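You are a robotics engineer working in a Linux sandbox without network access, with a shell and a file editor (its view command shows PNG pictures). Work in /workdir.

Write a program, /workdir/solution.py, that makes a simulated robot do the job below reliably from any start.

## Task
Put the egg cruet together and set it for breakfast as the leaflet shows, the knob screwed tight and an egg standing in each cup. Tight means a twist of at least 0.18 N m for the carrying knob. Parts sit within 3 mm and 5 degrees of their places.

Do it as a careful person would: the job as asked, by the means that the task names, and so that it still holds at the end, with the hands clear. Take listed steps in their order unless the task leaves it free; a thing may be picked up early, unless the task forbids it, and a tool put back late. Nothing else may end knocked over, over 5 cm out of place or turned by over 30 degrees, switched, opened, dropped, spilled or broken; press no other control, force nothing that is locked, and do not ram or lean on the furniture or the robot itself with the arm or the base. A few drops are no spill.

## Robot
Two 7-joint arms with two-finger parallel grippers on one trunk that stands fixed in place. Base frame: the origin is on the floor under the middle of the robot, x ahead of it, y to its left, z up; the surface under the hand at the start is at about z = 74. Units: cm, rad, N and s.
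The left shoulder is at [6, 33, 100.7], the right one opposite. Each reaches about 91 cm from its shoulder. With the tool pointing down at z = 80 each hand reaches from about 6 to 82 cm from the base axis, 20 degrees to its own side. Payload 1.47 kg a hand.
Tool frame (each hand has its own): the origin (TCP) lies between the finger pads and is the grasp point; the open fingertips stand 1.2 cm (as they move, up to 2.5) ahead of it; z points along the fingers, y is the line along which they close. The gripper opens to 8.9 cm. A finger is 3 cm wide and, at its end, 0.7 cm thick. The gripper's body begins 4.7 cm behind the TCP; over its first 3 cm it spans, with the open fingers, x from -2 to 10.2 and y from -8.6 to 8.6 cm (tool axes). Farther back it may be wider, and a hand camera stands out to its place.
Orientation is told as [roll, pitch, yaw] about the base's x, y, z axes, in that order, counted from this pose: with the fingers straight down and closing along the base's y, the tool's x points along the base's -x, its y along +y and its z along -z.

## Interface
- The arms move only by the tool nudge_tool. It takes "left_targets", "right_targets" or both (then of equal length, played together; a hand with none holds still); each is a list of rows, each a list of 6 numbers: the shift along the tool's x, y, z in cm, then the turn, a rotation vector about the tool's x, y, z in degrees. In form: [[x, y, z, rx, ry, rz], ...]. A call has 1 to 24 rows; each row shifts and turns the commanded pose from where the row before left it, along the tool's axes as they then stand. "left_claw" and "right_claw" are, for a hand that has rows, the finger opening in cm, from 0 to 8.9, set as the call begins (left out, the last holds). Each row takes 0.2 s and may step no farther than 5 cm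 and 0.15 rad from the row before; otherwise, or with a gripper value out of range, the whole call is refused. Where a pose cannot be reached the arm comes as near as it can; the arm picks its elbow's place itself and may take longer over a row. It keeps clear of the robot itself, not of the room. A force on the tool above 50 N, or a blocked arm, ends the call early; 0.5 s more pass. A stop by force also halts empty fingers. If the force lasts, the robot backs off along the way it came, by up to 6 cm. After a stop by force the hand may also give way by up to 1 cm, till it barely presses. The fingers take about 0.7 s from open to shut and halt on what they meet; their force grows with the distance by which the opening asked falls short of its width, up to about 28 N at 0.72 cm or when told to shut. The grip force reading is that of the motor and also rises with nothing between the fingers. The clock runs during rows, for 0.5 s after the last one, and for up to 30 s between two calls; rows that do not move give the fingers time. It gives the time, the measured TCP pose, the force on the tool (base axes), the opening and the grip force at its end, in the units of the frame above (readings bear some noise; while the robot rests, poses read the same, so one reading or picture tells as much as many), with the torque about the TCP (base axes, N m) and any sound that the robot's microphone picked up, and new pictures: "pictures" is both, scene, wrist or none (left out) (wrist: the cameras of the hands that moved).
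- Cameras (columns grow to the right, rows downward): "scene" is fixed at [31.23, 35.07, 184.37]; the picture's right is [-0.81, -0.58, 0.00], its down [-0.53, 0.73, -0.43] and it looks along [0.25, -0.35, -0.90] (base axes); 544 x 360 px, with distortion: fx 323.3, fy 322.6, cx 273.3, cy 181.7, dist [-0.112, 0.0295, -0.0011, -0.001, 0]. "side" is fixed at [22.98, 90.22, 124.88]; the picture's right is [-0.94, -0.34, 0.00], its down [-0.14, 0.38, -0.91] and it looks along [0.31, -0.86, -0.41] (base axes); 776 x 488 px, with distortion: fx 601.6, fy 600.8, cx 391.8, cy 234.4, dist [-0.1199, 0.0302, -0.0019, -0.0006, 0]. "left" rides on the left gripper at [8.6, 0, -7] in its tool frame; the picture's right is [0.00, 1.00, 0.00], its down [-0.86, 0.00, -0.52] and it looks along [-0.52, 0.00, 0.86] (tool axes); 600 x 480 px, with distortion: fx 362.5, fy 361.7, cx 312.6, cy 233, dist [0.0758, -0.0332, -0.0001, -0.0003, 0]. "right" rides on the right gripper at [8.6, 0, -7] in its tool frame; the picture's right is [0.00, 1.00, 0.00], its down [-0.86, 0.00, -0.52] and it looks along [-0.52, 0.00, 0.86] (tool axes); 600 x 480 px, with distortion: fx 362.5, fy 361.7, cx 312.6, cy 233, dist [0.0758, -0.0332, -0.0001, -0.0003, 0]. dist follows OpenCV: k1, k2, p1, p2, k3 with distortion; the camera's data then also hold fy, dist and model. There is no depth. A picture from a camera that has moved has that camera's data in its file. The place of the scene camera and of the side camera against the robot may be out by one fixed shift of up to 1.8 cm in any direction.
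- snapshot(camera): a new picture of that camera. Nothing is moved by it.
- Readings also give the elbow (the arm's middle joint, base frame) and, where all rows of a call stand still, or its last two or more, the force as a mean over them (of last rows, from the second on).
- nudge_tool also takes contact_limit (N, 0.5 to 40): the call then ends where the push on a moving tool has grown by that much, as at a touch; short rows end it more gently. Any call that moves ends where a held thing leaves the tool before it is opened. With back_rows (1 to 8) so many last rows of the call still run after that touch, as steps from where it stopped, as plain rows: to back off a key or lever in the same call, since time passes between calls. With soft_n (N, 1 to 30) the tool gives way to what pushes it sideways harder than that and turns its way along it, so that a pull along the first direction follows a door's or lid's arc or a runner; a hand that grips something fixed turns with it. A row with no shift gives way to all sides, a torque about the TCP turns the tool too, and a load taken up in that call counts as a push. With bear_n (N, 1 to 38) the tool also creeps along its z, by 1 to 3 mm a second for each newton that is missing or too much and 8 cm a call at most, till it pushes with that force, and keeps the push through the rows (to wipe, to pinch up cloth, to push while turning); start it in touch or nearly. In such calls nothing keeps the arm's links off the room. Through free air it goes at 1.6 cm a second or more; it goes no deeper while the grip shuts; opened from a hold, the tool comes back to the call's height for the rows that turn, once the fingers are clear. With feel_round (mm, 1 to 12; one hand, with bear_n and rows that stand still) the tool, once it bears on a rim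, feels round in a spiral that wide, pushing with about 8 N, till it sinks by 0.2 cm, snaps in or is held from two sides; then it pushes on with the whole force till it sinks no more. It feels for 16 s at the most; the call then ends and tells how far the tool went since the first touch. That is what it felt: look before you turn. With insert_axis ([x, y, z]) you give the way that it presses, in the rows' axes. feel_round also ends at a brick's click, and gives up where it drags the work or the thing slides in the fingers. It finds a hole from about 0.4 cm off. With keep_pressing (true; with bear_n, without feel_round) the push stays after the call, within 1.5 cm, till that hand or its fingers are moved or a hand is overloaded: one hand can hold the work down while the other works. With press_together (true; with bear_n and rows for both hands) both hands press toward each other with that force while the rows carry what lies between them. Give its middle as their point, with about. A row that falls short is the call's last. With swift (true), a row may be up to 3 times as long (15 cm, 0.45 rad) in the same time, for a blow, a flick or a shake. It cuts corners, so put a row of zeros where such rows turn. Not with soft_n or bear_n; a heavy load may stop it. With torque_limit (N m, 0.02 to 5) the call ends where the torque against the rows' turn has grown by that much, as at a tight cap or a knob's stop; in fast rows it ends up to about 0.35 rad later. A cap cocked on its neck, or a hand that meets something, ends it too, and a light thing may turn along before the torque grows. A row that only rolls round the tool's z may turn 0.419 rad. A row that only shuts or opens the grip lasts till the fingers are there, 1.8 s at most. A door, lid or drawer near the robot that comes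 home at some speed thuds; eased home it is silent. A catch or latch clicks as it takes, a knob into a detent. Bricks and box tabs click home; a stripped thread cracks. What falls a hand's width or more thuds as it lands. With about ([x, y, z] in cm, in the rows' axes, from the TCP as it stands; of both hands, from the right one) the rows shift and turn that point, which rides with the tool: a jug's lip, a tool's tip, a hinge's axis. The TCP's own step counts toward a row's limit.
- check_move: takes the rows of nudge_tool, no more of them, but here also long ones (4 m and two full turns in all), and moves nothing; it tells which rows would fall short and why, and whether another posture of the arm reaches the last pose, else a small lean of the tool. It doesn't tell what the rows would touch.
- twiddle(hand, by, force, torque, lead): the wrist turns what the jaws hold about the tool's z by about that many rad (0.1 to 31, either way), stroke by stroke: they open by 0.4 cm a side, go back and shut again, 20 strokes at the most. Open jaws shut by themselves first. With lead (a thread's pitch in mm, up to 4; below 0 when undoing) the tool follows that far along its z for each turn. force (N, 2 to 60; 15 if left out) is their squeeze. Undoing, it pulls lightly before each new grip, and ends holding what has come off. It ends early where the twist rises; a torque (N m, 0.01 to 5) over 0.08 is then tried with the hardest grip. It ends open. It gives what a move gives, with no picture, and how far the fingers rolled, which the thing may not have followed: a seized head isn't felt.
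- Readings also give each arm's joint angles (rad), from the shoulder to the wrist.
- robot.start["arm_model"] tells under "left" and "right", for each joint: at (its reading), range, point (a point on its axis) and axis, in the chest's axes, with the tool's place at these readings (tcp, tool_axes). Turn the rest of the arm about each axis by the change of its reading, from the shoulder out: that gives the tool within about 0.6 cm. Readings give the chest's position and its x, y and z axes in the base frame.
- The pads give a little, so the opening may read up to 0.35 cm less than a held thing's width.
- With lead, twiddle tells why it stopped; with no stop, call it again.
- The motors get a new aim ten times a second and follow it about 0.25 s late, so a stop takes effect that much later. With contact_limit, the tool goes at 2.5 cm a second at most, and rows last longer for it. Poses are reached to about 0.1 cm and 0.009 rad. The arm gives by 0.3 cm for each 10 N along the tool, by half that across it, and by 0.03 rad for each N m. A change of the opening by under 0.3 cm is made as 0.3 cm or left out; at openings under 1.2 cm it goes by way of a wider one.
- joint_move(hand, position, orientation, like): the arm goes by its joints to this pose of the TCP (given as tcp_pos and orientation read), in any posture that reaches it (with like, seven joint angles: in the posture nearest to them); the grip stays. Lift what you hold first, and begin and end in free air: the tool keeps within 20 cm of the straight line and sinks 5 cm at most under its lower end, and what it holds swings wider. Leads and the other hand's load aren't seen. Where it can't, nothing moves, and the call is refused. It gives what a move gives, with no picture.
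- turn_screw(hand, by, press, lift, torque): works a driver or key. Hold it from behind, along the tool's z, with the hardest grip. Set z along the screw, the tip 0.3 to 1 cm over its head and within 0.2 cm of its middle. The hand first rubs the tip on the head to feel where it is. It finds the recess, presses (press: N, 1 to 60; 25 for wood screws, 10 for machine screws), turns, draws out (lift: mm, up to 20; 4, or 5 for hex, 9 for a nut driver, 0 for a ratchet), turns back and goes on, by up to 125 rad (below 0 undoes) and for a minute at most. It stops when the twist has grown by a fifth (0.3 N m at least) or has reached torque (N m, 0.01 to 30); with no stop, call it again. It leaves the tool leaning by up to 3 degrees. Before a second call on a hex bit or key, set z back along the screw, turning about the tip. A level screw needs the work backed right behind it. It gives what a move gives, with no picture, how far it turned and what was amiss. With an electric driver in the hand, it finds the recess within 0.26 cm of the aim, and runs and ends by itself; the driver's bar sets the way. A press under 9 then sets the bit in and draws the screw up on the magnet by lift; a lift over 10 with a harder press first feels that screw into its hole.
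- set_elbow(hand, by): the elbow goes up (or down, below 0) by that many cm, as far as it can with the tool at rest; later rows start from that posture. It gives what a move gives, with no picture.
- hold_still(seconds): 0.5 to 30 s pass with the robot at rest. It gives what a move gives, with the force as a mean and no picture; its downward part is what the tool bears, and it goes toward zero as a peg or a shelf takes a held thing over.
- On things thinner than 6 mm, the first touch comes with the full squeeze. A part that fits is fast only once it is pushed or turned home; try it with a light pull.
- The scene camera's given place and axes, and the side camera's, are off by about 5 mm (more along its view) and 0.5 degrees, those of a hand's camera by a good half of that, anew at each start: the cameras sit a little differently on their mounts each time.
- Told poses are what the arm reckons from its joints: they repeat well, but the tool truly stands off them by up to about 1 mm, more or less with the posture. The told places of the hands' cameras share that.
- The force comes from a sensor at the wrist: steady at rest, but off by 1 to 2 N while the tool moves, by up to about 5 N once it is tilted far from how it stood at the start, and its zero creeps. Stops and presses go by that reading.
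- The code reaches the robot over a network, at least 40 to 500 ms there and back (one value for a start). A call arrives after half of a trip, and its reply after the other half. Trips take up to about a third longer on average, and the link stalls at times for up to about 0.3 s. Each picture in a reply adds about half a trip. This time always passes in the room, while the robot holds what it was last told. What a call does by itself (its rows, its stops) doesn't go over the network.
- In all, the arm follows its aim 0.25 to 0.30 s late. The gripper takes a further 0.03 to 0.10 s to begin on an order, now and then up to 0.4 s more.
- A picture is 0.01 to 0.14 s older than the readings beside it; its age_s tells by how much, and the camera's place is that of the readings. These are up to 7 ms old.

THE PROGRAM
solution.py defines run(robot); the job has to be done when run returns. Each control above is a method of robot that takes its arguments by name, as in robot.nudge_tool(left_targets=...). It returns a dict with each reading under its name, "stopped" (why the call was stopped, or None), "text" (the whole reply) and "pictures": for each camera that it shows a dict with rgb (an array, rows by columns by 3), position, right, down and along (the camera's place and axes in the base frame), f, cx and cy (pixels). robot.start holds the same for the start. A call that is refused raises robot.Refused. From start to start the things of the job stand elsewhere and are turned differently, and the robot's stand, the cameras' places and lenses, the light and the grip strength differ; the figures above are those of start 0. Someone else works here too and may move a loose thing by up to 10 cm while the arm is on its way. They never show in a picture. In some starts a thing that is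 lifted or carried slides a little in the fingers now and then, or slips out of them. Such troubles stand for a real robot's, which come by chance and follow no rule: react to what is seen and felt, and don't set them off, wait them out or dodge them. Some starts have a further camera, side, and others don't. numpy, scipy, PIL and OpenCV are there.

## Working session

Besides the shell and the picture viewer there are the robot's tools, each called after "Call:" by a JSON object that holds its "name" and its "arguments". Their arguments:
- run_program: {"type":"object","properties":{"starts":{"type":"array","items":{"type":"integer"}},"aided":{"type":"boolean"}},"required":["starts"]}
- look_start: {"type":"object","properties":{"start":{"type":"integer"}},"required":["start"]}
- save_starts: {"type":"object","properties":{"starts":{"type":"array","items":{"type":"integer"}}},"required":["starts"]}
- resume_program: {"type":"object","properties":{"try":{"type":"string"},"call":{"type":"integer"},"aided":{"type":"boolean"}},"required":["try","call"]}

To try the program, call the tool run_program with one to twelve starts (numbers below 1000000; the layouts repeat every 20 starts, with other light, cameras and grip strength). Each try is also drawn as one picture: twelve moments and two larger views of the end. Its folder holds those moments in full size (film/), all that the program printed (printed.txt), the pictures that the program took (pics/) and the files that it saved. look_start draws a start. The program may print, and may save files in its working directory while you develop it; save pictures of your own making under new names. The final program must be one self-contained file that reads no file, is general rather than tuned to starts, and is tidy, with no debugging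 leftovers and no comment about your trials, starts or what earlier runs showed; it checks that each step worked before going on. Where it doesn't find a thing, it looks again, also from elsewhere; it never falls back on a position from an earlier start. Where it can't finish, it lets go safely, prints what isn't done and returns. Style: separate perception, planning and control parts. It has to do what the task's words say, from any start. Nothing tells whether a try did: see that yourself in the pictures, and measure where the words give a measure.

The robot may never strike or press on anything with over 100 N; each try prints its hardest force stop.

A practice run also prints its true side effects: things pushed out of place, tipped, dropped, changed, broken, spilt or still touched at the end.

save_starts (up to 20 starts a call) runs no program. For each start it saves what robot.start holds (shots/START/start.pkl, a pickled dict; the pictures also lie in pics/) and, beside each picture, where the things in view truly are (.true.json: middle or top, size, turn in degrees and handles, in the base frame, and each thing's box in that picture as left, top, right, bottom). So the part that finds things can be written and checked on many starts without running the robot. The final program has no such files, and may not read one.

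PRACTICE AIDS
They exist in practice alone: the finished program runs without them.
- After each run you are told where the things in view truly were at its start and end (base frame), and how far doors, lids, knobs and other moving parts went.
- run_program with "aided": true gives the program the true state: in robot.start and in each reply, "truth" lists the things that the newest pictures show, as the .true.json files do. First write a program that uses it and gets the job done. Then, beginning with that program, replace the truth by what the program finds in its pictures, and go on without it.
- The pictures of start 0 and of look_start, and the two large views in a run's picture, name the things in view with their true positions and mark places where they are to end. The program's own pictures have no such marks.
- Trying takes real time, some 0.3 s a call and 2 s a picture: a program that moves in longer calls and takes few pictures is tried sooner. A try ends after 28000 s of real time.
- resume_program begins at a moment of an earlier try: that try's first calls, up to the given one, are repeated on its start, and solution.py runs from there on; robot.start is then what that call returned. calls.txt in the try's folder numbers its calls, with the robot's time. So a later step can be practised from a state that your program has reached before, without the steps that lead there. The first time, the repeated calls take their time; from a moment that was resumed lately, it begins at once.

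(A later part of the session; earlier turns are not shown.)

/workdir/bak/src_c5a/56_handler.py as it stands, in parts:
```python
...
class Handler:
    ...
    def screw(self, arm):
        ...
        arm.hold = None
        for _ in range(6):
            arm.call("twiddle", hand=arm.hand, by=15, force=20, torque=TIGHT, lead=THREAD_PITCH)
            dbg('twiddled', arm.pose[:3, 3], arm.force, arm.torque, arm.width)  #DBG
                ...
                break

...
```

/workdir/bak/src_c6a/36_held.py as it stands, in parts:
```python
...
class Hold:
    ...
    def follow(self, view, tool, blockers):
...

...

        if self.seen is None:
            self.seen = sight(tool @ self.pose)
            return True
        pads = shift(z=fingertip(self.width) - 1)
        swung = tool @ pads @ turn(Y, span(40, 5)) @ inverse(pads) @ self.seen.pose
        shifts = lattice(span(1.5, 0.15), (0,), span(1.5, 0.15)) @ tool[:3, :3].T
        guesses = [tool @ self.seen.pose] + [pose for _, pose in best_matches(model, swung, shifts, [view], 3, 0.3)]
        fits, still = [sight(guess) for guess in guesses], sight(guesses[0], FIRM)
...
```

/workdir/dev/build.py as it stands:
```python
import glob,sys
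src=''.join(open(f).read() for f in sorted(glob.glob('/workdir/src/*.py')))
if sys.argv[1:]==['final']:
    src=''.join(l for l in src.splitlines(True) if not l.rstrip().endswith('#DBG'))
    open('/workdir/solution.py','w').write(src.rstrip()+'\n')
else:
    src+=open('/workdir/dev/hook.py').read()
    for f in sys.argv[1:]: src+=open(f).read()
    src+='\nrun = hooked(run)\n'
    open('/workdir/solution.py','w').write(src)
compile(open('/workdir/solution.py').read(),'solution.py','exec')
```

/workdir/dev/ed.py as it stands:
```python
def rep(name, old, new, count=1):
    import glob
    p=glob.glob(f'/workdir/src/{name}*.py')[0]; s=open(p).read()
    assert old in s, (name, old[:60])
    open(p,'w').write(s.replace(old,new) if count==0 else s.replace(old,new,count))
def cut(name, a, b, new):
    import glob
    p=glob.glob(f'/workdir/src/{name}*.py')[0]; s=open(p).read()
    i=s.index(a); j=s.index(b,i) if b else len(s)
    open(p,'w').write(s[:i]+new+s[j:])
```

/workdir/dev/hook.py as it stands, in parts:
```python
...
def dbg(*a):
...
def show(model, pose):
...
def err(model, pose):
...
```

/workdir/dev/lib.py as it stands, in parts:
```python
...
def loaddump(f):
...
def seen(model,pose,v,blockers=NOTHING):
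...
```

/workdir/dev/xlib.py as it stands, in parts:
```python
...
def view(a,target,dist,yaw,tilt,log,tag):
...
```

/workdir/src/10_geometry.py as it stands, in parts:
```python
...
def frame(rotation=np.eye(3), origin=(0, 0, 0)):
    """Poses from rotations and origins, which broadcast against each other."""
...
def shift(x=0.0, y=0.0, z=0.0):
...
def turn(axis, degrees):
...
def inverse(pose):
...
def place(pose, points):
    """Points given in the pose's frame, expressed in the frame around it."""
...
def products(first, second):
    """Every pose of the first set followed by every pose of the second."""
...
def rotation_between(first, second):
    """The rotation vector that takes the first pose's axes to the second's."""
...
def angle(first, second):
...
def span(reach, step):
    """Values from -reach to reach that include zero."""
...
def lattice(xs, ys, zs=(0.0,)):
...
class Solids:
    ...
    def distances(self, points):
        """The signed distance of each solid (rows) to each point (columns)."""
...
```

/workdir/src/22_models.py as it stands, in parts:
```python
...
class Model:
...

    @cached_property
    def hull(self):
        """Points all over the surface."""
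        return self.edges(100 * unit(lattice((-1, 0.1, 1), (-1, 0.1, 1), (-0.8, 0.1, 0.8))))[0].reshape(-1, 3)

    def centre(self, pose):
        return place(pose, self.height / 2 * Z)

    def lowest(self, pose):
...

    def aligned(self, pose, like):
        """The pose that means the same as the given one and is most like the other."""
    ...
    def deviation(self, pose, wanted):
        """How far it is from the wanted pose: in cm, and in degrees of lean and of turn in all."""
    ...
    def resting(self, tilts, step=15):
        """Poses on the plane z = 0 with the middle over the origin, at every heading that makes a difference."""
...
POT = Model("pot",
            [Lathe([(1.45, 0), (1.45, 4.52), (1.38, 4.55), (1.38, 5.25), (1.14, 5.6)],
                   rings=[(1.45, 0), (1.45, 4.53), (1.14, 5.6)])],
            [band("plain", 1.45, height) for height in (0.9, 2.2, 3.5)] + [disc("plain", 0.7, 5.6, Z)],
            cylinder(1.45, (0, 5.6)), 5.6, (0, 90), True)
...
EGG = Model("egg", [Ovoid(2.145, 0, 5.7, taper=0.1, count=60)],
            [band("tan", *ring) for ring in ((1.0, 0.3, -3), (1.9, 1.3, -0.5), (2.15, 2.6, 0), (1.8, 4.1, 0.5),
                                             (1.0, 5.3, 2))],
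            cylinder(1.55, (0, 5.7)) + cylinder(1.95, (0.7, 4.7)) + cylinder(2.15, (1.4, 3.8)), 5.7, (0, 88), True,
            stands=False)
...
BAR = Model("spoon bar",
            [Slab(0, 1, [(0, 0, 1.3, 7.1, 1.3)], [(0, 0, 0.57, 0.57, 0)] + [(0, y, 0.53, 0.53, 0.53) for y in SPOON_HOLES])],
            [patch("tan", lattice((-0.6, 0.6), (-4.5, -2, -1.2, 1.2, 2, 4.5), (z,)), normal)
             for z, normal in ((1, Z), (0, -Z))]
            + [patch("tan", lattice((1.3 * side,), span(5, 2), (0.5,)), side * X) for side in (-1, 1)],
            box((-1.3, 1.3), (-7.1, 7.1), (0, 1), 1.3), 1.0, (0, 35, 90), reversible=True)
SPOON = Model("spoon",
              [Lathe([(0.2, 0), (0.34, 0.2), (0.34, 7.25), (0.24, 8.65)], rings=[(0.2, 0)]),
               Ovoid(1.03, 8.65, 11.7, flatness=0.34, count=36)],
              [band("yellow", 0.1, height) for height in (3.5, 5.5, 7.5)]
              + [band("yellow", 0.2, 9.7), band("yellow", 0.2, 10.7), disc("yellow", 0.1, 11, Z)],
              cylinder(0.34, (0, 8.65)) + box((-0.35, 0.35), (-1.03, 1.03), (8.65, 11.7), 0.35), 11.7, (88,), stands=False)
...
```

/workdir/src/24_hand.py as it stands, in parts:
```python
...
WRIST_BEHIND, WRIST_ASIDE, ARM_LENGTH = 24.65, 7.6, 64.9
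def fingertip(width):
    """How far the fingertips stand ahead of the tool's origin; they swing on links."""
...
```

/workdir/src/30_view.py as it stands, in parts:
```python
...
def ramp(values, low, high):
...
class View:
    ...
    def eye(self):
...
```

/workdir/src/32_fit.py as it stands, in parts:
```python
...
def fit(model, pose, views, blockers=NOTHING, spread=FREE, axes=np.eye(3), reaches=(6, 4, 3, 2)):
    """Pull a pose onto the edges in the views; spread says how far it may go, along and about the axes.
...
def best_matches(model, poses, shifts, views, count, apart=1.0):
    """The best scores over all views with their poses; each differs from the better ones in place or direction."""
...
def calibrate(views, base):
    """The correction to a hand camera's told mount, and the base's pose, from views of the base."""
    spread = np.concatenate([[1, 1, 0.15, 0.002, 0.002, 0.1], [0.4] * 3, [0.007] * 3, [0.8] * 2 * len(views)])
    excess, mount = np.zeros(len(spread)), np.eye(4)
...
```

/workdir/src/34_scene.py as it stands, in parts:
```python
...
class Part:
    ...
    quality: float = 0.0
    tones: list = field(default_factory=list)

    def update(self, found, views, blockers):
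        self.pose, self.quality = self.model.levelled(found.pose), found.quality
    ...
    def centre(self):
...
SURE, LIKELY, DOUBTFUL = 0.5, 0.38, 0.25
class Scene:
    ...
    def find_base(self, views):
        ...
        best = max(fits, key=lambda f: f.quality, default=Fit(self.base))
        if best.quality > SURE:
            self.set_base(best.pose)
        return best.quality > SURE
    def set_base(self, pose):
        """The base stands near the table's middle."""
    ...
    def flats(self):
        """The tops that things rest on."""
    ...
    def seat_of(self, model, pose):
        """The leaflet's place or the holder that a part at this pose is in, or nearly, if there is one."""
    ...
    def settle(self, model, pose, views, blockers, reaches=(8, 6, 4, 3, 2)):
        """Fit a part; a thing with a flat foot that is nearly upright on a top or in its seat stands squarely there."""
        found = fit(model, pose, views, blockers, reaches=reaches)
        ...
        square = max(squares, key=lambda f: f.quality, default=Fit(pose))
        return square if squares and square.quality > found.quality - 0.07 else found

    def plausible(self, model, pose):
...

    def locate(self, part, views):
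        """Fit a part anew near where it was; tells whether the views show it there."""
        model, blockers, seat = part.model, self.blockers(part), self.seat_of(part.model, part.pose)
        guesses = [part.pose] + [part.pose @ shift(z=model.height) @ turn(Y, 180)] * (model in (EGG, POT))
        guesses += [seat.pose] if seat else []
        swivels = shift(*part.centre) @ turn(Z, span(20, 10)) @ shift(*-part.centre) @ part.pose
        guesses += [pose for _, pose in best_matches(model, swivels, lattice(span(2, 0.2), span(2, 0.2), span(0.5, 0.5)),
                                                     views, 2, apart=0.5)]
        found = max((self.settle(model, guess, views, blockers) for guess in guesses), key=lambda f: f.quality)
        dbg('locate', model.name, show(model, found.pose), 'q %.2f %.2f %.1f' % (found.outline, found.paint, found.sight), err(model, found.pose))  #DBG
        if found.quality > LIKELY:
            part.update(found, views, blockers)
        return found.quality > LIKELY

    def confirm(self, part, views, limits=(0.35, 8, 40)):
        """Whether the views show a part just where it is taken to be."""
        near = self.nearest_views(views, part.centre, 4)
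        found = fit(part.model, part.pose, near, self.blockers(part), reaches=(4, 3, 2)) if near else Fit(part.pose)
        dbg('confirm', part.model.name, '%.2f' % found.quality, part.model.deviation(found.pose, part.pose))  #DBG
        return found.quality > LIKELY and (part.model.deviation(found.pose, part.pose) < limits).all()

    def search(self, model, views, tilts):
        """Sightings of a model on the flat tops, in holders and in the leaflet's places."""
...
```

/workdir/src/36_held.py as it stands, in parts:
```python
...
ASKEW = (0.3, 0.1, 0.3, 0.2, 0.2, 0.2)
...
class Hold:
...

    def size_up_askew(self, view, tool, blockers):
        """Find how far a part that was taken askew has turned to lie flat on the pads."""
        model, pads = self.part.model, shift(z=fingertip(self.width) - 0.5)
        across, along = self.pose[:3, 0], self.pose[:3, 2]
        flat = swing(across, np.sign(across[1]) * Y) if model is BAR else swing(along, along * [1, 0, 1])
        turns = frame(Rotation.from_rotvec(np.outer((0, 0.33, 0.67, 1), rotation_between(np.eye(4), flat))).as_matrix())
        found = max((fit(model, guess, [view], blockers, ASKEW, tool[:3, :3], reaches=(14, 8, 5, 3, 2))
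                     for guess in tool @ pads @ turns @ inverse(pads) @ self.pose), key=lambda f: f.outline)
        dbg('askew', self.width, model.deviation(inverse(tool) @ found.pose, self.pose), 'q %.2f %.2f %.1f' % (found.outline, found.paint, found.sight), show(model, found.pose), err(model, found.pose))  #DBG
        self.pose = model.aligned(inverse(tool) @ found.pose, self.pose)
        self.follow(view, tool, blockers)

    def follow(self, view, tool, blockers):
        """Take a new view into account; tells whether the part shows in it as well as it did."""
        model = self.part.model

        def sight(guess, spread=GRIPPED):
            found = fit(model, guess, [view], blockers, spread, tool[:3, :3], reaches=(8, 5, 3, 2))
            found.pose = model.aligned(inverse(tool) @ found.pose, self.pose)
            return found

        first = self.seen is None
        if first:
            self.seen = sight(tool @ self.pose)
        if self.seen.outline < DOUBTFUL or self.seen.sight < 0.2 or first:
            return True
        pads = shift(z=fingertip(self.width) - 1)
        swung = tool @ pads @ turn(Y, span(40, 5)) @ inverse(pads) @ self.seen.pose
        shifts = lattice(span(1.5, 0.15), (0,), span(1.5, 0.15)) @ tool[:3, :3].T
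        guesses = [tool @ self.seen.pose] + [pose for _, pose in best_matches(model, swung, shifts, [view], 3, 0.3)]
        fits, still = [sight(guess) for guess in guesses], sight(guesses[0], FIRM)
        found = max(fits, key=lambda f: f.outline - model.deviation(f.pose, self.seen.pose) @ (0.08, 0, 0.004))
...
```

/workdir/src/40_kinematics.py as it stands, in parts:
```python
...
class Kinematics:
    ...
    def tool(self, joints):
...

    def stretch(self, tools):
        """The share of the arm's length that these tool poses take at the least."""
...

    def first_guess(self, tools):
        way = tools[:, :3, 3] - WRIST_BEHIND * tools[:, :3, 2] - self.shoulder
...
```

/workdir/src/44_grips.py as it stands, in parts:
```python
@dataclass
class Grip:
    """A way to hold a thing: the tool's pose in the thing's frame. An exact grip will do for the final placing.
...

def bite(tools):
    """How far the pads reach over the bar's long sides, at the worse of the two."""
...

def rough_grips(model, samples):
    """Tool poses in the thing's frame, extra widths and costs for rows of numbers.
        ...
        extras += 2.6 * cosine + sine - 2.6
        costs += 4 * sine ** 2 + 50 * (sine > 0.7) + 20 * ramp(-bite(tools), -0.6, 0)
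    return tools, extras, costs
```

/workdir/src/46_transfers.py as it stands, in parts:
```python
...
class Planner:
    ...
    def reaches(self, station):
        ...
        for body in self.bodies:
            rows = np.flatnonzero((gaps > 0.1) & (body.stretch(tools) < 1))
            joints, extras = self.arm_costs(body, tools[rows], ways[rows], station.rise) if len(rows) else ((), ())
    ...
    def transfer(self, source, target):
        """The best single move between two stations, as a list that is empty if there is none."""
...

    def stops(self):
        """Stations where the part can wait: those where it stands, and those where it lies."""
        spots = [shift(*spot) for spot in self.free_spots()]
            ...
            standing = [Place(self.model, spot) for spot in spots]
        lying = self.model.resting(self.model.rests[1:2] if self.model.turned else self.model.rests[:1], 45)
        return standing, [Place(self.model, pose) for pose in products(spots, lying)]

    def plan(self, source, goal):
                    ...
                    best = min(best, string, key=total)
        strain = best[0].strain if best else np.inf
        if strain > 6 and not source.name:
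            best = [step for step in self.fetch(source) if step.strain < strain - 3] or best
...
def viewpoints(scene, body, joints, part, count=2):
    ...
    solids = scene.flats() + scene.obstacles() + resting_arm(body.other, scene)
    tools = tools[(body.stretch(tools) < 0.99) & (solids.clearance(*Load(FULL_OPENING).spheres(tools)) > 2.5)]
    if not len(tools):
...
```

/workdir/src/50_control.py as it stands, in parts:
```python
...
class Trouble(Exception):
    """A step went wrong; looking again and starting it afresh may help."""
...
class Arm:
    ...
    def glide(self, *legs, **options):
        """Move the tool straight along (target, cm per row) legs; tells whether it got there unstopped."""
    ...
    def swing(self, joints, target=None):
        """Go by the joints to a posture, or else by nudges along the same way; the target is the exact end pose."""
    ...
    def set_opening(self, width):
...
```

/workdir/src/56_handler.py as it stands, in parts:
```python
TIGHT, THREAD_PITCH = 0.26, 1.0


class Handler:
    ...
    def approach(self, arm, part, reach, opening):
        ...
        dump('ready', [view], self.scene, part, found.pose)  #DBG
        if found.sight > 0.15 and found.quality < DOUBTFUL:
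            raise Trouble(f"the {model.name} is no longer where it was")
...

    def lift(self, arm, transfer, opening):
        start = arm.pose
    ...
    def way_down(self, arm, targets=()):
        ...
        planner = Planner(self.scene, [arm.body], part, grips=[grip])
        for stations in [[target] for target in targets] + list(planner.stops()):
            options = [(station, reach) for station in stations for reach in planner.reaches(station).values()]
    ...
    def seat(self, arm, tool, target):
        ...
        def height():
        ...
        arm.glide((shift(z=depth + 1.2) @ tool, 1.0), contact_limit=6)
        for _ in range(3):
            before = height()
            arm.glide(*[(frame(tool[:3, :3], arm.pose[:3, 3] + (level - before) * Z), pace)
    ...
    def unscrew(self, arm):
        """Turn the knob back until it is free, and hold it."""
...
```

```bash
cd /workdir; cp -r src bak/src_c6b; cat > /tmp/e3.py <<'EOF'
exec(open('/workdir/dev/ed.py').read())
# model: tumbles
rep('22', '''    def aligned(self, pose, like):''', '''    @cached_property
    def tumbles(self):
        """Changes of pose that tip it over every way about its middle."""
        tips = products(turn(Z, np.arange(0, 360, 60 if self.turned else 180)),
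                        turn(Y, (35, 70, 105, 145)[:3 if self.reversible else 4]))
        return shift(z=self.height / 2) @ tips @ shift(z=-self.height / 2)

    def aligned(self, pose, like):''')
cut('34', '    def locate(self', '    def confirm(self', '''    def locate(self, part, views):
        """Fit a part anew near where it was, tipped over if need be; tells whether the views show it there."""
        model, blockers, seat = part.model, self.blockers(part), self.seat_of(part.model, part.pose)
        shifts = lattice(span(2, 0.2), span(2, 0.2), span(0.5, 0.5))

        def best_fit(guesses, poses, count):
            guesses = list(guesses) + [pose for _, pose in best_matches(model, poses, shifts, views, count, apart=0.5)]
            return max((self.settle(model, guess, views, blockers) for guess in guesses), key=lambda f: f.quality)

        guesses = [part.pose] + [part.pose @ shift(z=model.height) @ turn(Y, 180)] * (model in (EGG, POT))
        swivels = shift(*part.centre) @ turn(Z, span(20, 10)) @ shift(*-part.centre) @ part.pose
        found = best_fit(guesses + ([seat.pose] if seat else []), swivels, 2)
        if found.quality < (0.78 if model is EGG else 0.55):
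            tipped = best_fit(found.pose @ model.tumbles, part.pose @ model.tumbles, 4)
            dbg('tipped', show(model, found.pose), '%.2f' % found.quality, show(model, tipped.pose), '%.2f' % tipped.quality)  #DBG
            found = tipped if tipped.quality > found.quality + 0.05 else found
        dbg('locate', model.name, show(model, found.pose), 'q %.2f %.2f %.1f' % (found.outline, found.paint, found.sight), err(model, found.pose))  #DBG
        if found.quality > LIKELY:
            part.update(found, views, blockers)
        return found.quality > LIKELY

''')
rep('34', '''        return square if squares and square.quality > found.quality - 0.07 else found
''', '''        if squares and square.quality > found.quality - 0.07:
            return square
        gap = self.flats().distances(place(found.pose, model.hull[::3])).min()
        if abs(gap) < 0.25 and not seat:
            found.pose = shift(z=-gap) @ found.pose
        return found
''')
rep('34', '''"""Fit a part; a thing with a flat foot that is nearly upright on a top or in its seat stands squarely there."""''',
 '''"""Fit a part. If it nearly touches a top it does, and on a flat foot it stands squarely if it nearly does."""''')
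rep('34', '''    tones: list = field(default_factory=list)
''', '''    tones: list = field(default_factory=list)
    fetched: bool = False
''')
rep('32', '[1, 1, 0.15, 0.002, 0.002, 0.1]', '[1, 1, 0.07, 0.002, 0.002, 0.1]')
rep('34', '''        if best.quality > SURE:
            self.set_base(best.pose)''', '''        if best.quality > SURE:
            self.set_base(shift(z=(self.base - best.pose)[2, 3]) @ best.pose)''')

# held parts
cut('36', '''    def size_up_askew''', '''        def sight(guess''', '''    def size_up_askew(self, view, tool, blockers):
        """Find how far a part that was taken askew has turned to lie flat on the pads."""
        model = self.part.model
        axis = self.pose[:3, 0 if model is BAR and self.width > 1.8 else 2]
        flat = swing(axis, np.sign(axis[1]) * Y if model is BAR else axis * [1, 0, 1])
        turns = np.outer((0, 0.33, 0.67, 1), rotation_between(np.eye(4), flat))
        poses = self.swung(self.pose, frame(Rotation.from_rotvec(turns).as_matrix()))
        guesses = list(tool @ poses) + self.slides(shift(y=-model.centre(poses[-1])[1]) @ poses[-1], view, tool)
        found = max((fit(model, guess, [view], blockers, ASKEW, tool[:3, :3], reaches=(14, 8, 5, 3, 2))
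                     for guess in guesses), key=lambda f: f.outline)
        dbg('askew', self.width, model.deviation(inverse(tool) @ found.pose, self.pose), 'q %.2f %.2f %.1f' % (found.outline, found.paint, found.sight), show(model, found.pose), err(model, found.pose))  #DBG
        self.pose = model.aligned(inverse(tool) @ found.pose, self.pose)
        self.follow(view, tool, blockers)

    def swung(self, pose, turns):
        """A pose in the tool's frame after each of the turns about the pads."""
        pads = shift(z=fingertip(self.width) - 0.8)
        return pads @ turns @ inverse(pads) @ pose

    def slides(self, pose, view, tool):
        """The likeliest poses in the room that the part may have slid to from a pose in the tool's frame."""
        shifts = lattice(span(1.5, 0.15), (0,), span(1.5, 0.15)) @ tool[:3, :3].T
        poses = tool @ self.swung(pose, turn(Y, span(40, 5)))
        return [match for _, match in best_matches(self.part.model, poses, shifts, [view], 3, 0.3)]

    def follow(self, view, tool, blockers):
        """Take a new view into account; tells whether the part shows in it as well as it did."""
        model = self.part.model

''')
cut('36', '''        first = self.seen is None''', '''        fits, still''', '''        if self.seen is None:
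            self.seen = sight(tool @ self.pose)
            return True
        if self.seen.outline < DOUBTFUL or self.seen.sight < 0.2 or end_on(model, tool @ self.pose, view):
            return True
        guesses = [tool @ self.seen.pose] + self.slides(self.seen.pose, view, tool)
''')
rep('36', '''@dataclass
class Hold:''', '''def end_on(model, pose, view):
    """Whether it is a spoon that the view looks along, so that its outline tells nothing."""
    return model is SPOON and angle(view.eye - model.centre(pose), pose[:3, 2]) < 20


@dataclass
class Hold:''')

# kinematics: keep off the other shoulder
cut('40', '    def stretch(self', '    def first_guess', '''    def may_reach(self, tools):
        """Whether these tool poses are within the arm's length, and clear of the other arm's shoulder."""
        axis = tools[:, :3, 2]
        way = tools[:, :3, 3] - WRIST_BEHIND * axis - self.shoulder
        along = (way * axis).sum(1)
        stretch = np.hypot(along, np.linalg.norm(way - along[:, None] * axis, axis=1) - WRIST_ASIDE)
        return (stretch < ARM_LENGTH) & (np.linalg.norm(tools[:, :2, 3] - self.other.shoulder[:2], axis=1) > 36)

''')
rep('46', '(body.stretch(tools) < 1)', 'body.may_reach(tools)', 0)
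rep('46', '(body.stretch(tools) < 0.99)', 'body.may_reach(tools)')

# bar by its faces
cut('44', 'def bite', 'def rough_grips', '''def bites(tools):
    """How far the pads reach over the bar's two long sides, and how far over its two faces."""
    edges = place(inverse(tools), lattice((-1.3, 1.3), (0, BAR.height), span(5.6, 0.4))[:, [0, 2, 1]])
    depths = np.minimum(1.5 - np.abs(edges[..., 0]), fingertip(2.6) - edges[..., 2]).reshape(len(tools), 2, 2, -1).max(3)
    return depths.max(2).min(1), depths.min(2).max(1)


''')
rep('44', '''        costs += 4 * sine ** 2 + 50 * (sine > 0.7) + 20 * ramp(-bite(tools), -0.6, 0)
''', '''        on_sides, on_faces = bites(tools)
        costs += np.where(sine < 0.6, 4 * sine ** 2 + 20 * ramp(-on_sides, -0.6, 0),
                          1 + 4 * cosine ** 2 + 3 * inset + 20 * ramp(-on_faces, -1.0, -0.3))
''')
rep('46', '''        strain = best[0].strain if best else np.inf
        if strain > 6 and not source.name:''', '''        strain = best[0].strain if best else np.inf
        if not source.name and (not best or strain > 6 and not self.part.fetched):''')
rep('46', '''        lying = self.model.resting(self.model.rests[1:2] if self.model.turned else self.model.rests[:1], 45)
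''', '''        lying = self.model.resting(tilts or (self.model.rests[self.model.turned],), 45)
''')
rep('46', '''    def stops(self):
        """Stations where the part can wait: those where it stands, and those where it lies."""''', '''    def stops(self, tilts=()):
        """Stations where the part can wait: those where it stands, and those where it lies, at its usual tilt or these."""''')
rep('56', '''        for stations in [[target] for target in targets] + list(planner.stops()):''',
 '''        tilts = TOPPLING if part.model is BAR and grip.width < 1.8 else ()
        for stations in [[target] for target in targets] + list(planner.stops(tilts)):''')
rep('56', '''TIGHT, THREAD_PITCH = 0.26, 1.0
''', '''TIGHT, THREAD_PITCH = 0.26, 1.0
TOPPLING = (54, 60, 65)  # tilts from which a bar that is held by its faces settles flat when it is let go
''')
cut('56', '''        if found.sight > 0.15 and found.quality''', '    def lift(self', '''        blind = end_on(model, part.pose, view)
        if found.sight > 0.15 and (found.paint if blind else found.quality) < DOUBTFUL:
            raise Trouble(f"the {model.name} is no longer where it was")
        pose = found.pose if found.sight > 0.15 and not blind else part.pose
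        tool, part.pose = shift(*(model.centre(pose) - part.centre)) @ reach.tool, pose
        arm.glide((shift(*reach.way / 4) @ tool, 1.0), (tool, 0.3), contact_limit=6)
        if np.linalg.norm((arm.pose - tool)[:3, 3]) > 0.3:
            dbg('met', (arm.pose - tool)[:3, 3], arm.force)  #DBG
            arm.glide((shift(*reach.way) @ tool, 1.0))
            raise Trouble(f"the fingers met something on the way to the {model.name}")
        if model is SPOON and angle(part.pose[:3, 2], Z) > 70:
            self.touch_down(arm)

    def touch_down(self, arm):
        """Feel for the top under the fingertips and stop just over it, so that they get well round a thin thing."""
        start = arm.pose  #DBG
        arm.glide((shift(z=-0.5) @ arm.pose, 0.08), contact_limit=2)
        dbg('touched', (arm.pose - start)[:3, 3], arm.force)  #DBG
        if arm.stopped:
            arm.glide((shift(z=0.1) @ arm.pose, 0.1))

    def close(self, arm, part, transfer, opening):
        """Shut the fingers; a knob that is on its stud is also unscrewed, and a bar taken askew may turn on edge."""
        grip, model = transfer.grip, part.model
        arm.set_opening(0)
        if transfer.source.name == "knob":
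            self.unscrew(arm)
        least = BAR.height if model is BAR and not transfer.target else grip.width
        if not max(least - 0.55, 0.35 * least) < arm.width < grip.width + grip.extra + 0.3:
            dbg('width', arm.width)  #DBG
            self.release(arm, opening, transfer.pick.way)
            raise Trouble(f"the fingers didn't close on the {model.name} as they should")
        pose = model.aligned(inverse(arm.pose) @ part.pose, inverse(grip.tool))
        if transfer.target:
            pose[1, 3] -= model.centre(pose)[1]
        arm.hold, part.fetched = Hold(part, pose, arm.width), not transfer.target

''')
rep('56', '''        for _ in range(3):
            before = height()''', '''        for _ in range(6):
            before = height()''')
EOF
python /tmp/e3.py; cd dev; python build.py; python chk.py; cat > t30.py <<'EOF'
exec(open('/workdir/dev/lib.py').read())
import time
for f in ('019_start16/d427','019_start16/d538','019_start16/d617','019_start16/d698','019_start16/d705','019_start10/d213','019_start11/d083','019_start11/d357','019_start11/d088','019_start16/d420'):
    views,sc,part,d=loaddump(f'/workdir/runs/{f}_inspect.pkl'); t0=time.time(); sc.locate(part,views); print('%.1fs'%(time.time()-t0))
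EOF
python t30.py
```

```text
unused _NAMES
unused _D
unused _PICS
unused sys
tipped [50.53 -5.57 75.65] t25 h-130 0.44 [50.2  -5.28 76.16] t86 h90 0.90
locate egg [50.2  -5.28 76.16] t86 h90 q 0.92 0.97 2.0 ERR [-0.    0.12 -0.04] truth tilt 86
0.6s
tipped [ 57.49 -16.94  77.8 ] t26 h82 0.60 [ 57.29 -16.78  77.72] t89 h135 0.92
locate egg [ 57.29 -16.78  77.72] t89 h135 q 0.93 0.98 2.0 ERR [0.09 0.12 0.02] truth tilt 88
0.6s
tipped [ 58.01 -17.21  78.07] t30 h46 0.62 [ 57.57 -16.93  77.74] t101 h131 0.91
locate egg [ 57.57 -16.93  77.74] t101 h131 q 0.93 0.98 2.0 ERR [ 0.07  0.17 -0.06] truth tilt 101
0.6s
tipped [ 57.33 -16.94  77.55] t42 h-2 0.40 [ 57.74 -17.14  77.83] t112 h133 0.94
locate egg [ 57.74 -17.14  77.83] t112 h133 q 0.94 1.00 2.0 ERR [0.04 0.16 0.03] truth tilt 112
0.6s
tipped [ 57.69 -17.17  77.86] t58 h-39 0.63 [ 57.74 -17.12  77.79] t112 h133 0.94
locate egg [ 57.74 -17.12  77.79] t112 h133 q 0.94 0.99 2.0 ERR [ 0.04  0.18 -0.01] truth tilt 112
0.6s
tipped [73.06 48.99 75.76] t40 h-15 0.25 [72.94 49.03 75.93] t77 h162 0.73
locate spoon bar [72.94 49.03 75.93] t77 h162 q 0.77 0.91 1.8 ERR [0.14 0.03 0.03] truth tilt 103
0.4s
tipped [58.69 28.2  76.57] t84 h-82 0.44 [58.17 28.07 76.99] t104 h-60 0.26
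locate knob [58.69 28.2  76.57] t84 h-82 q 0.44 1.00 2.0 
0.7s
tipped [58.82 28.11 76.5 ] t86 h-83 0.49 [58.76 28.14 76.71] t52 h-79 0.23
locate knob [58.82 28.11 76.5 ] t86 h-83 q 0.49 1.00 2.0 
0.7s
tipped [ 51.11 -20.59  77.24] t148 h30 0.20 [ 51.22 -20.5   77.27] t113 h28 0.23
locate knob [ 51.11 -20.59  77.24] t148 h30 q 0.20 1.00 1.7 
0.7s
locate egg [68.18 -0.87 79.69] t1 h-2 q 0.87 0.91 1.1 ERR [ 0.08  0.13 -0.01] truth tilt 0
0.1s
```

Call:
{"name": "run_program", "arguments": {"starts": [10,9,19,5,8,12], "aided": true}}

```text
start 10: the program ran to its end; ended at 2291 s after 1056 calls; force stops 0; side effects: none; picture: runs/020_start10/film.png
truly, at the start (base frame, cm): wooden column middle [40.7, 31.4, 76.4], turned -19.0 degrees; spoon bar middle [72.4, 48.6, 75.2], turned -88.0 degrees; egg cup middle [53.1, 57.5, 76.0], turned 172.0 degrees; boiled egg middle [41.4, -22.5, 76.2], turned 60.0 degrees; egg cup middle [54.1, 39.2, 77.1], turned -167.0 degrees; boiled egg middle [44.5, 1.9, 76.8], turned 179.0 degrees; egg cup middle [61.2, 45.2, 77.1], turned -168.0 degrees; boiled egg middle [60.3, -5.9, 77.7], turned 35.0 degrees; egg cup middle [62.0, 33.5, 77.1], turned 91.0 degrees; boiled egg middle [60.7, -18.1, 77.7], turned 178.0 degrees; egg spoon middle [65.2, -5.2, 80.7], turned -85.0 degrees; egg spoon middle [65.6, -9.6, 80.7], turned -85.0 degrees; egg spoon middle [66.0, -14.1, 80.7], turned -85.0 degrees; egg spoon middle [66.4, -18.6, 80.7], turned -85.0 degrees; salt pot middle [63.7, -24.3, 77.7], turned -37.0 degrees; pepper pot middle [64.3, -33.2, 75.4], turned -177.0 degrees
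truly, at the end (base frame, cm): wooden column middle [58.2, 11.9, 78.1], turned -14.0 degrees; spoon bar middle [58.2, 11.9, 81.1], turned 88.0 degrees; egg cup middle [53.6, 15.7, 77.1], turned 56.0 degrees; boiled egg middle [53.7, 15.7, 79.7], turned -96.0 degrees; egg cup middle [62.9, 8.2, 77.1], turned -176.0 degrees; boiled egg middle [62.8, 8.2, 79.7], turned -144.0 degrees; egg cup middle [53.4, 8.4, 77.1], turned 16.0 degrees; boiled egg middle [63.0, 15.4, 79.7], turned 47.0 degrees; egg cup middle [63.0, 15.4, 77.1], turned 100.0 degrees; boiled egg middle [53.4, 8.4, 79.7], turned 177.0 degrees; egg spoon middle [58.4, 15.0, 80.7], turned -91.0 degrees; egg spoon middle [58.1, 8.7, 80.7], turned 88.0 degrees; egg spoon middle [58.1, 6.0, 80.7], turned -91.0 degrees; egg spoon middle [58.3, 17.8, 80.7], turned 88.0 degrees; salt pot middle [58.5, 20.9, 77.7], turned -100.0 degrees; pepper pot middle [57.9, 2.9, 77.7], turned 40.0 degrees
setback: the fingers met something on the way to the spoon bar
setback: the fingers met something on the way to the spoon bar
setback: the fingers met something on the way to the spoon bar
setback: the cup slipped out of the fingers
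the cruet is put together and set

start 9: the program ran to its end; ended at 1821 s after 770 calls; force stops 0; side effects: none; picture: runs/020_start9/film.png
truly, at the start (base frame, cm): wooden column middle [35.3, 35.0, 76.4], turned -22.0 degrees; spoon bar middle [54.3, 18.5, 75.4], turned 165.0 degrees; egg cup middle [54.4, 35.3, 77.1], turned -93.0 degrees; boiled egg middle [44.1, -21.6, 76.8], turned -32.0 degrees; egg cup middle [58.6, 26.5, 77.1], turned 36.0 degrees; boiled egg middle [45.0, -35.9, 76.8], turned 15.0 degrees; egg cup middle [67.3, 22.0, 77.1], turned -45.0 degrees; boiled egg middle [55.4, -24.9, 77.1], turned -56.0 degrees; egg cup middle [72.5, 43.5, 76.0], turned -45.0 degrees; boiled egg middle [64.2, -30.6, 77.7], turned 13.0 degrees; egg spoon middle [68.9, -20.5, 80.7], turned -90.0 degrees; egg spoon middle [68.9, -25.0, 80.7], turned -90.0 degrees; egg spoon middle [68.9, -29.5, 80.7], turned -90.0 degrees; egg spoon middle [68.9, -34.0, 80.7], turned -90.0 degrees; salt pot middle [57.9, -41.2, 77.7], turned -114.0 degrees; pepper pot middle [69.9, -41.3, 77.7], turned -123.0 degrees
truly, at the end (base frame, cm): wooden column middle [57.9, -2.7, 78.1], turned 63.0 degrees; spoon bar middle [57.9, -2.7, 81.1], turned 90.0 degrees; egg cup middle [62.7, -6.2, 77.1], turned -97.0 degrees; boiled egg middle [62.7, 0.9, 79.7], turned -30.0 degrees; egg cup middle [62.7, 0.9, 77.1], turned 37.0 degrees; boiled egg middle [53.2, -6.2, 79.7], turned 36.0 degrees; egg cup middle [53.2, -6.2, 77.1], turned 148.0 degrees; boiled egg middle [53.3, 0.9, 79.7], turned -58.0 degrees; egg cup middle [53.3, 0.9, 77.1], turned -99.0 degrees; boiled egg middle [62.7, -6.2, 79.7], turned 15.0 degrees; egg spoon middle [57.7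, -5.9, 80.7], turned -90.0 degrees; egg spoon middle [57.9, 0.4, 80.7], turned -90.0 degrees; egg spoon middle [57.9, -8.6, 80.7], turned -90.0 degrees; egg spoon middle [58.0, 2.9, 80.7], turned 90.0 degrees; salt pot middle [58.0, 6.3, 77.7], turned -12.0 degrees; pepper pot middle [57.9, -11.7, 77.7], turned 177.0 degrees
setback: the cup is not where it was
the cruet is put together and set

start 19: the program ran to its end; ended at 1650 s after 781 calls; force stops 0; side effects: none; picture: runs/020_start19/film.png
truly, at the start (base frame, cm): wooden column middle [47.8, 23.2, 76.4], turned 129.0 degrees; spoon bar middle [77.7, 32.7, 75.4], turned 116.0 degrees; egg cup middle [66.3, 31.6, 77.1], turned 37.0 degrees; boiled egg middle [51.2, -12.1, 76.8], turned -6.0 degrees; egg cup middle [60.3, 20.9, 77.1], turned -98.0 degrees; boiled egg middle [47.6, -21.1, 76.8], turned -60.0 degrees; egg cup middle [57.8, 49.2, 76.0], turned 143.0 degrees; boiled egg middle [65.6, -15.6, 77.9], turned -91.0 degrees; egg cup middle [67.9, 18.8, 77.1], turned 92.0 degrees; boiled egg middle [68.3, -27.1, 77.7], turned 164.0 degrees; egg spoon middle [74.2, -14.3, 80.7], turned -91.0 degrees; egg spoon middle [74.1, -18.8, 80.7], turned -91.0 degrees; egg spoon middle [74.0, -23.3, 80.7], turned -91.0 degrees; egg spoon middle [73.8, -27.8, 80.7], turned -91.0 degrees; salt pot middle [81.9, -30.4, 75.4], turned -92.0 degrees; pepper pot middle [60.4, -35.2, 77.7], turned 158.0 degrees
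truly, at the end (base frame, cm): wooden column middle [63.2, 2.5, 78.1], turned 144.0 degrees; spoon bar middle [63.3, 2.6, 81.1], turned 91.0 degrees; egg cup middle [68.0, 6.2, 77.1], turned -127.0 degrees; boiled egg middle [68.0, 6.2, 79.7], turned 33.0 degrees; egg cup middle [68.0, -1.0, 77.1], turned 85.0 degrees; boiled egg middle [68.0, -1.0, 79.7], turned 94.0 degrees; egg cup middle [58.6, 6.1, 77.1], turned 0.0 degrees; boiled egg middle [58.6, 6.1, 79.7], turned -131.0 degrees; egg cup middle [58.6, -1.2, 77.1], turned -25.0 degrees; boiled egg middle [58.6, -1.2, 79.7], turned 179.0 degrees; egg spoon middle [63.4, 8.4, 80.7], turned -89.0 degrees; egg spoon middle [63.4, -3.3, 80.7], turned -89.0 degrees; egg spoon middle [63.3, 5.9, 80.7], turned -90.0 degrees; egg spoon middle [63.4, -0.7, 80.7], turned -90.0 degrees; salt pot middle [63.2, 11.6, 77.7], turned 133.0 degrees; pepper pot middle [63.4, -6.5, 77.7], turned 71.0 degrees
setback: the pot is not where it was
the cruet is put together and set

start 5: the program ran to its end; ended at 1408 s after 657 calls; force stops 0; side effects: none; picture: runs/020_start5/film.png
truly, at the start (base frame, cm): wooden column middle [50.1, 18.6, 77.3], turned 78.0 degrees; spoon bar middle [72.0, 34.4, 75.4], turned -47.0 degrees; egg cup middle [53.9, 43.9, 76.0], turned -38.0 degrees; boiled egg middle [44.2, -18.2, 76.8], turned 63.0 degrees; egg cup middle [57.4, 16.3, 77.1], turned 101.0 degrees; boiled egg middle [51.7, -33.8, 77.7], turned 2.0 degrees; egg cup middle [61.0, 34.7, 77.1], turned -94.0 degrees; boiled egg middle [72.8, -32.6, 77.7], turned 92.0 degrees; egg cup middle [58.1, 24.0, 77.1], turned 165.0 degrees; boiled egg middle [60.2, -37.1, 77.7], turned -73.0 degrees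; egg spoon middle [68.9, -20.5, 80.7], turned -90.0 degrees; egg spoon middle [68.9, -25.0, 80.7], turned -90.0 degrees; egg spoon middle [68.9, -29.5, 80.7], turned -90.0 degrees; egg spoon middle [68.9, -34.0, 80.7], turned -90.0 degrees; salt pot middle [50.3, -43.5, 77.7], turned 162.0 degrees; pepper pot middle [55.6, -18.2, 77.7], turned 164.0 degrees
truly, at the end (base frame, cm): wooden column middle [58.4, -2.5, 78.1], turned 92.0 degrees; spoon bar middle [58.4, -2.5, 81.1], turned -90.0 degrees; egg cup middle [53.6, 1.2, 77.1], turned -180.0 degrees; boiled egg middle [63.2, -6.1, 79.7], turned 25.0 degrees; egg cup middle [63.2, -6.0, 77.1], turned -155.0 degrees; boiled egg middle [53.7, -6.0, 79.7], turned 12.0 degrees; egg cup middle [63.2, 1.1, 77.1], turned -71.0 degrees; boiled egg middle [53.7, 1.2, 79.7], turned 90.0 degrees; egg cup middle [53.7, -6.0, 77.1], turned -4.0 degrees; boiled egg middle [63.2, 1.1, 79.7], turned -38.0 degrees; egg spoon middle [58.3, -5.8, 80.7], turned -89.0 degrees; egg spoon middle [58.3, 0.8, 80.7], turned -90.0 degrees; egg spoon middle [58.3, -8.2, 80.7], turned -90.0 degrees; egg spoon middle [58.2, 3.2, 80.7], turned 90.0 degrees; salt pot middle [58.5, 6.6, 77.7], turned -101.0 degrees; pepper pot middle [58.5, -11.5, 77.7], turned 57.0 degrees
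the cruet is put together and set

start 8: the program ran to its end; ended at 1948 s after 793 calls; force stops 0; side effects: none; picture: runs/020_start8/film.png
truly, at the start (base frame, cm): wooden column middle [37.6, 19.4, 76.4], turned 26.0 degrees; spoon bar middle [72.5, 33.5, 75.4], turned -75.0 degrees; egg cup middle [53.1, 34.8, 77.1], turned -88.0 degrees; boiled egg middle [41.9, -25.6, 76.8], turned 55.0 degrees; egg cup middle [72.2, 15.5, 77.1], turned 115.0 degrees; boiled egg middle [42.7, -34.0, 76.2], turned -80.0 degrees; egg cup middle [62.2, 37.4, 77.1], turned -129.0 degrees; boiled egg middle [54.4, -35.7, 77.7], turned 26.0 degrees; egg cup middle [64.0, 27.1, 77.1], turned 136.0 degrees; boiled egg middle [78.6, -40.1, 76.2], turned -58.0 degrees; egg spoon middle [68.9, -20.5, 80.7], turned -90.0 degrees; egg spoon middle [68.9, -25.0, 80.7], turned -90.0 degrees; egg spoon middle [68.9, -29.5, 80.7], turned -90.0 degrees; egg spoon middle [68.9, -34.0, 80.7], turned -90.0 degrees; salt pot middle [62.6, -33.2, 77.7], turned 112.0 degrees; pepper pot middle [59.4, -18.3, 77.7], turned -3.0 degrees
truly, at the end (base frame, cm): wooden column middle [58.3, -2.4, 78.1], turned 49.0 degrees; spoon bar middle [58.3, -2.4, 81.1], turned -89.0 degrees; egg cup middle [63.1, -6.0, 77.1], turned -104.0 degrees; boiled egg middle [63.0, 1.3, 79.7], turned 54.0 degrees; egg cup middle [53.6, 1.2, 77.1], turned 110.0 degrees; boiled egg middle [53.6, -6.0, 79.7], turned -22.0 degrees; egg cup middle [53.6, -6.0, 77.1], turned 48.0 degrees; boiled egg middle [63.1, -6.0, 79.7], turned 25.0 degrees; egg cup middle [63.0, 1.3, 77.1], turned 158.0 degrees; boiled egg middle [53.6, 1.3, 79.7], turned -161.0 degrees; egg spoon middle [58.4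, -5.5, 80.7], turned -88.0 degrees; egg spoon middle [58.2, 0.9, 80.7], turned -89.0 degrees; egg spoon middle [58.4, -8.3, 80.7], turned -88.0 degrees; egg spoon middle [58.2, 3.3, 80.7], turned 92.0 degrees; salt pot middle [58.2, 6.7, 77.7], turned -22.0 degrees; pepper pot middle [58.4, -11.4, 77.7], turned -121.0 degrees
setback: the cup is not where it was
the cruet is put together and set

start 12: the program ran to its end; ended at 3317 s after 1334 calls; force stops 0; side effects: none; picture: runs/020_start12/film.png
truly, at the start (base frame, cm): wooden column middle [38.1, 23.2, 76.4], turned -176.0 degrees; spoon bar middle [76.0, 33.6, 75.4], turned 88.0 degrees; egg cup middle [59.3, 22.9, 77.1], turned -157.0 degrees; boiled egg middle [44.8, -17.0, 76.1], turned 39.0 degrees; egg cup middle [67.8, 18.0, 77.1], turned -179.0 degrees; boiled egg middle [51.2, -23.3, 76.8], turned 53.0 degrees; egg cup middle [59.2, 41.3, 77.1], turned -98.0 degrees; boiled egg middle [66.3, -21.0, 77.7], turned 70.0 degrees; egg cup middle [66.4, 36.0, 77.1], turned -10.0 degrees; boiled egg middle [76.8, -42.5, 76.1], turned 0.0 degrees; egg spoon middle [73.9, -14.9, 80.7], turned -87.0 degrees; egg spoon middle [74.2, -19.4, 80.7], turned -87.0 degrees; egg spoon middle [74.4, -23.9, 80.7], turned -87.0 degrees; egg spoon middle [74.7, -28.4, 80.7], turned -87.0 degrees; salt pot middle [63.5, -14.0, 77.7], turned -29.0 degrees; pepper pot middle [63.2, -34.9, 77.7], turned -160.0 degrees
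truly, at the end (base frame, cm): wooden column middle [63.3, 2.6, 78.1], turned -75.0 degrees; spoon bar middle [63.4, 2.6, 81.1], turned -90.0 degrees; egg cup middle [58.7, -1.0, 77.1], turned 29.0 degrees; boiled egg middle [58.7, -1.0, 79.7], turned 158.0 degrees; egg cup middle [58.7, 6.2, 77.1], turned -179.0 degrees; boiled egg middle [68.1, -0.9, 79.7], turned -173.0 degrees; egg cup middle [68.1, 6.1, 77.1], turned 89.0 degrees; boiled egg middle [68.1, 6.1, 79.7], turned 72.0 degrees; egg cup middle [68.1, -0.9, 77.1], turned -14.0 degrees; boiled egg middle [58.7, 6.2, 79.7], turned -16.0 degrees; egg spoon middle [57.6, -8.7, 74.4], turned 67.0 degrees; egg spoon middle [63.3, -3.2, 80.7], turned -90.0 degrees; egg spoon middle [63.4, 5.7, 80.7], turned -90.0 degrees; egg spoon middle [63.4, -0.6, 80.7], turned 90.0 degrees; salt pot middle [63.4, 11.5, 77.7], turned -79.0 degrees; pepper pot middle [63.4, -6.5, 77.7], turned 113.0 degrees
setback: the spoon doesn't go into its place
setback: the spoon slipped out of the fingers
setback: there is no spoon to be seen
setback: there is no spoon to be seen
setback: there is no spoon to be seen
setback: there is no spoon to be seen
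setback: there is no spoon to be seen
setback: there is no spoon to be seen
setback: there is no spoon to be seen
not done: spoon 4
```

```bash
cd /workdir; python dev/sm.py 020 12 | cut -c1-420 | tail -5; W=200 dev/lg 020_start12 700 1000 | grep -v "confirm\|drift\| base \|LOOK\|tour a" | tail -62
```

```text
  pepper pot@570: R0>0 l0.43 p-0.08 d(0.11,0.0) 
  spoon 1@596: R8>7 l-0.14 d(0.12,0.5) 
  spoon 2@633: R8>7 l-0.11 d(0.14,1.7) 
  spoon 3@667: R1>0 l-0.10 d(0.17,1.0) 
  spoon 4@696: R23>22 l0.70 p0.70 f(0.03,-0.18,0.68) l7.21 p6.83 l0.67 p0.67 f(-0.07,-0.24,0.65) l0.64 p0.63 f(0.23,0.06,0.56) !!@732 the spoon doesn't go into its place; <way down [ 74.1 -14.72 80.57] t0 h-88 1.36> SLID@738(0.12,1) l0.90 p0.90 f(-0.09,0.06,0.83) l3.80 p3.82 f(-0.19,-0.05,0.82) l0.82 p0.82 f(0.02,0.07,0.76) l0.78 p0.78 f(-0.17,0.20,0.72) <free_hand the spoon doesn't go into its place> <gone [('spoon'
713 >> nudge_tool None | the right : [-0.05, -0.14, -0.04]
713 felt [0.03 -0.18 0.68] [0.1 2.2 6.7]
716 follow spoon [-0.2 0.12 0.08 0.06 -0.01 -0.02] [-0.55 -1.35 0.25] q 0.67 0.73 still 0.55 was 0.67 
716 aim ERR [0.1 -0.16 0.75] tt 0
718 lowered [0.05 -0.07 7.21] [0.5 0.1 1.6] 0.45
719 pushed [-0.01 -0.04 6.83] [0.3 -0.1 1.]
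721 lowered [0.02 -0.04 0.67] [0.2 0.8 1.9] 0.45
722 pushed [0.01 -0.07 0.67] [-0.5 0.4 5.3]
723 >> nudge_tool None | the right : [-0.09, -0.16, -0.04]
723 felt [-0.07 -0.24 0.65] [0.1 0.9 7.2]
726 follow spoon [-0.16 0.11 0.13 0.15 -0.01 0.01] [-0.6 -1.63 0.14] q 0.68 0.76 still 0.56 was 0.67 
726 aim ERR [0.12 -0.13 0.64] tt 1
729 lowered [0.02 -0.07 0.64] [0.2 0.6 1.7] 0.45
730 pushed [0.06 -0.1 0.63] [-0.3 0.6 5.9]
731 >> nudge_tool None | the right : [0.17, 0.15, -0.05]
731 felt [0.23 0.06 0.56] [-1.4 1. 7.]
732 TROUBLE the spoon doesn't go into its place
732 way down [74.1 -14.72 80.57] t0 h-88 1.36
738 follow spoon [0.03 0.12 -0.11 -0.11 -0.08 -0.05] [-0.88 0.77 0.46] q 0.76 0.65 still 0.45 was 0.67 SLID
738 aim ERR [0.06 0.04 0.68] tt 2
740 lowered [-0. -0.06 0.9] [-0.2 1. 2.] 0.45
741 pushed [0.04 -0.06 0.9] [-2. 0.2 5.5]
742 >> nudge_tool None | the right : [-0.13, 0.11, -0.04]
742 felt [-0.09 0.06 0.83] [-3.2 -1.2 8.8]
745 follow spoon [-0.25 -0.08 0.06 0.08 0.05 -0.07] [0.63 -1.75 -0.16] q 0.81 0.65 still 0.71 was 0.76 
745 aim ERR [-0.14 0.03 0.66] tt 1
747 lowered [0.04 -0.02 3.8] [0. 0.9 1.7] 0.45
748 pushed [0.1 -0.12 3.82] [-0.1 0.7 5.9]
749 >> 2 : sank | the right : [-0.3, 0.06, -3.0]
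749 felt [-0.19 -0.05 0.82] [0.5 0.9 1.4]
750 lowered [-0.19 -0.06 0.82] [0.3 0.9 1.7] 0.45
751 pushed [-0.15 -0.06 0.82] [-1.6 0.4 6.3]
752 >> nudge_tool None | the right : [0.16, 0.11, -0.06]
752 felt [0.02 0.07 0.76] [-1.8 -0.6 7.]
755 follow spoon [-0.16 -0.07 0.01 0.01 0.05 -0.06] [0.61 -0.92 -0.13] q 0.81 0.64 still 0.73 was 0.76 
755 aim ERR [-0.04 0.02 0.66] tt 1
757 lowered [-0. -0.03 0.78] [0. 0.9 1.6] 0.45
758 pushed [0.05 -0.03 0.78] [-2.1 0.4 6.4]
759 >> nudge_tool None | the right : [-0.2, 0.25, -0.06]
759 felt [-0.17 0.2 0.72] [0.1 -2.7 7.4]
760 free_hand the spoon doesn't go into its place
833 tipped [49.27 -10.33 80.82] t2 h-130 0.03 [49.53 -12.12 81.16] t101 h89 0.08
833 locate spoon [49.27 -10.33 80.82] t2 h-130 q 0.10 0.00 2.0 ERR [-4.13 0.57 6.42] tt 90
833 gone [('spoon', '[47.17 -10.92 80.41] t0 h175')]
839 locate spoon [53.5 -10.81 74.48] t89 h-3 q 0.76 1.00 2.0 ERR [0.1 0.09 0.08] tt 90
839 plan spoon 4 ['R:2.5+1.3+2.9(t15>75)@t0', 'R:0.2+2.3+2.6(t23>22)']
842 ready [-0.03 -0.02 -0.] q 0.84 0.99 1.0 opening 1.90
844 touched [-0.03 0. -0.13] [0.3 0. 2.]
847 held 0.63 [-0. -0. -0.] q 0.70 0.97 0.5 ERR [0.08 0.14 0.08] tt 90
849 >> joint_move stopped : the held thing left the tool | heard: thud
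849 SLIP 0.63 0.00 [57.39 -10.59 94.]
849 TROUBLE the spoon slipped out of the fingers
916 tipped [56.05 -8.7 75.01] t89 h-15 0.19 [55.14 -8.64 74.27] t58 h176 0.10
916 locate spoon [56.05 -8.7 75.01] t89 h-15 q 0.27 0.57 1.9 ERR [-1.55 0. 0.61] tt 90
916 gone [('spoon', '[53.47 -10.82 74.48] t89 h-3')]
922 tipped [55.91 -9.9 77.37] t121 h-1 0.21 [55.81 -10.04 77.42] t85 h-179 0.11
922 locate spoon [55.91 -9.9 77.37] t121 h-1 q 0.34 0.43 1.9 ERR [-1.69 -1.2 2.97] tt 90
922 TROUBLE there is no spoon to be seen
984 gone []
989 tipped [57.96 -10.87 76.87] t118 h2 0.28 [59.14 -9.35 76.33] t81 h-18 0.23
989 locate spoon [57.96 -10.87 76.87] t118 h2 q 0.36 0.67 2.0 ERR [0.36 -2.17 2.47] tt 90
989 TROUBLE there is no spoon to be seen
```

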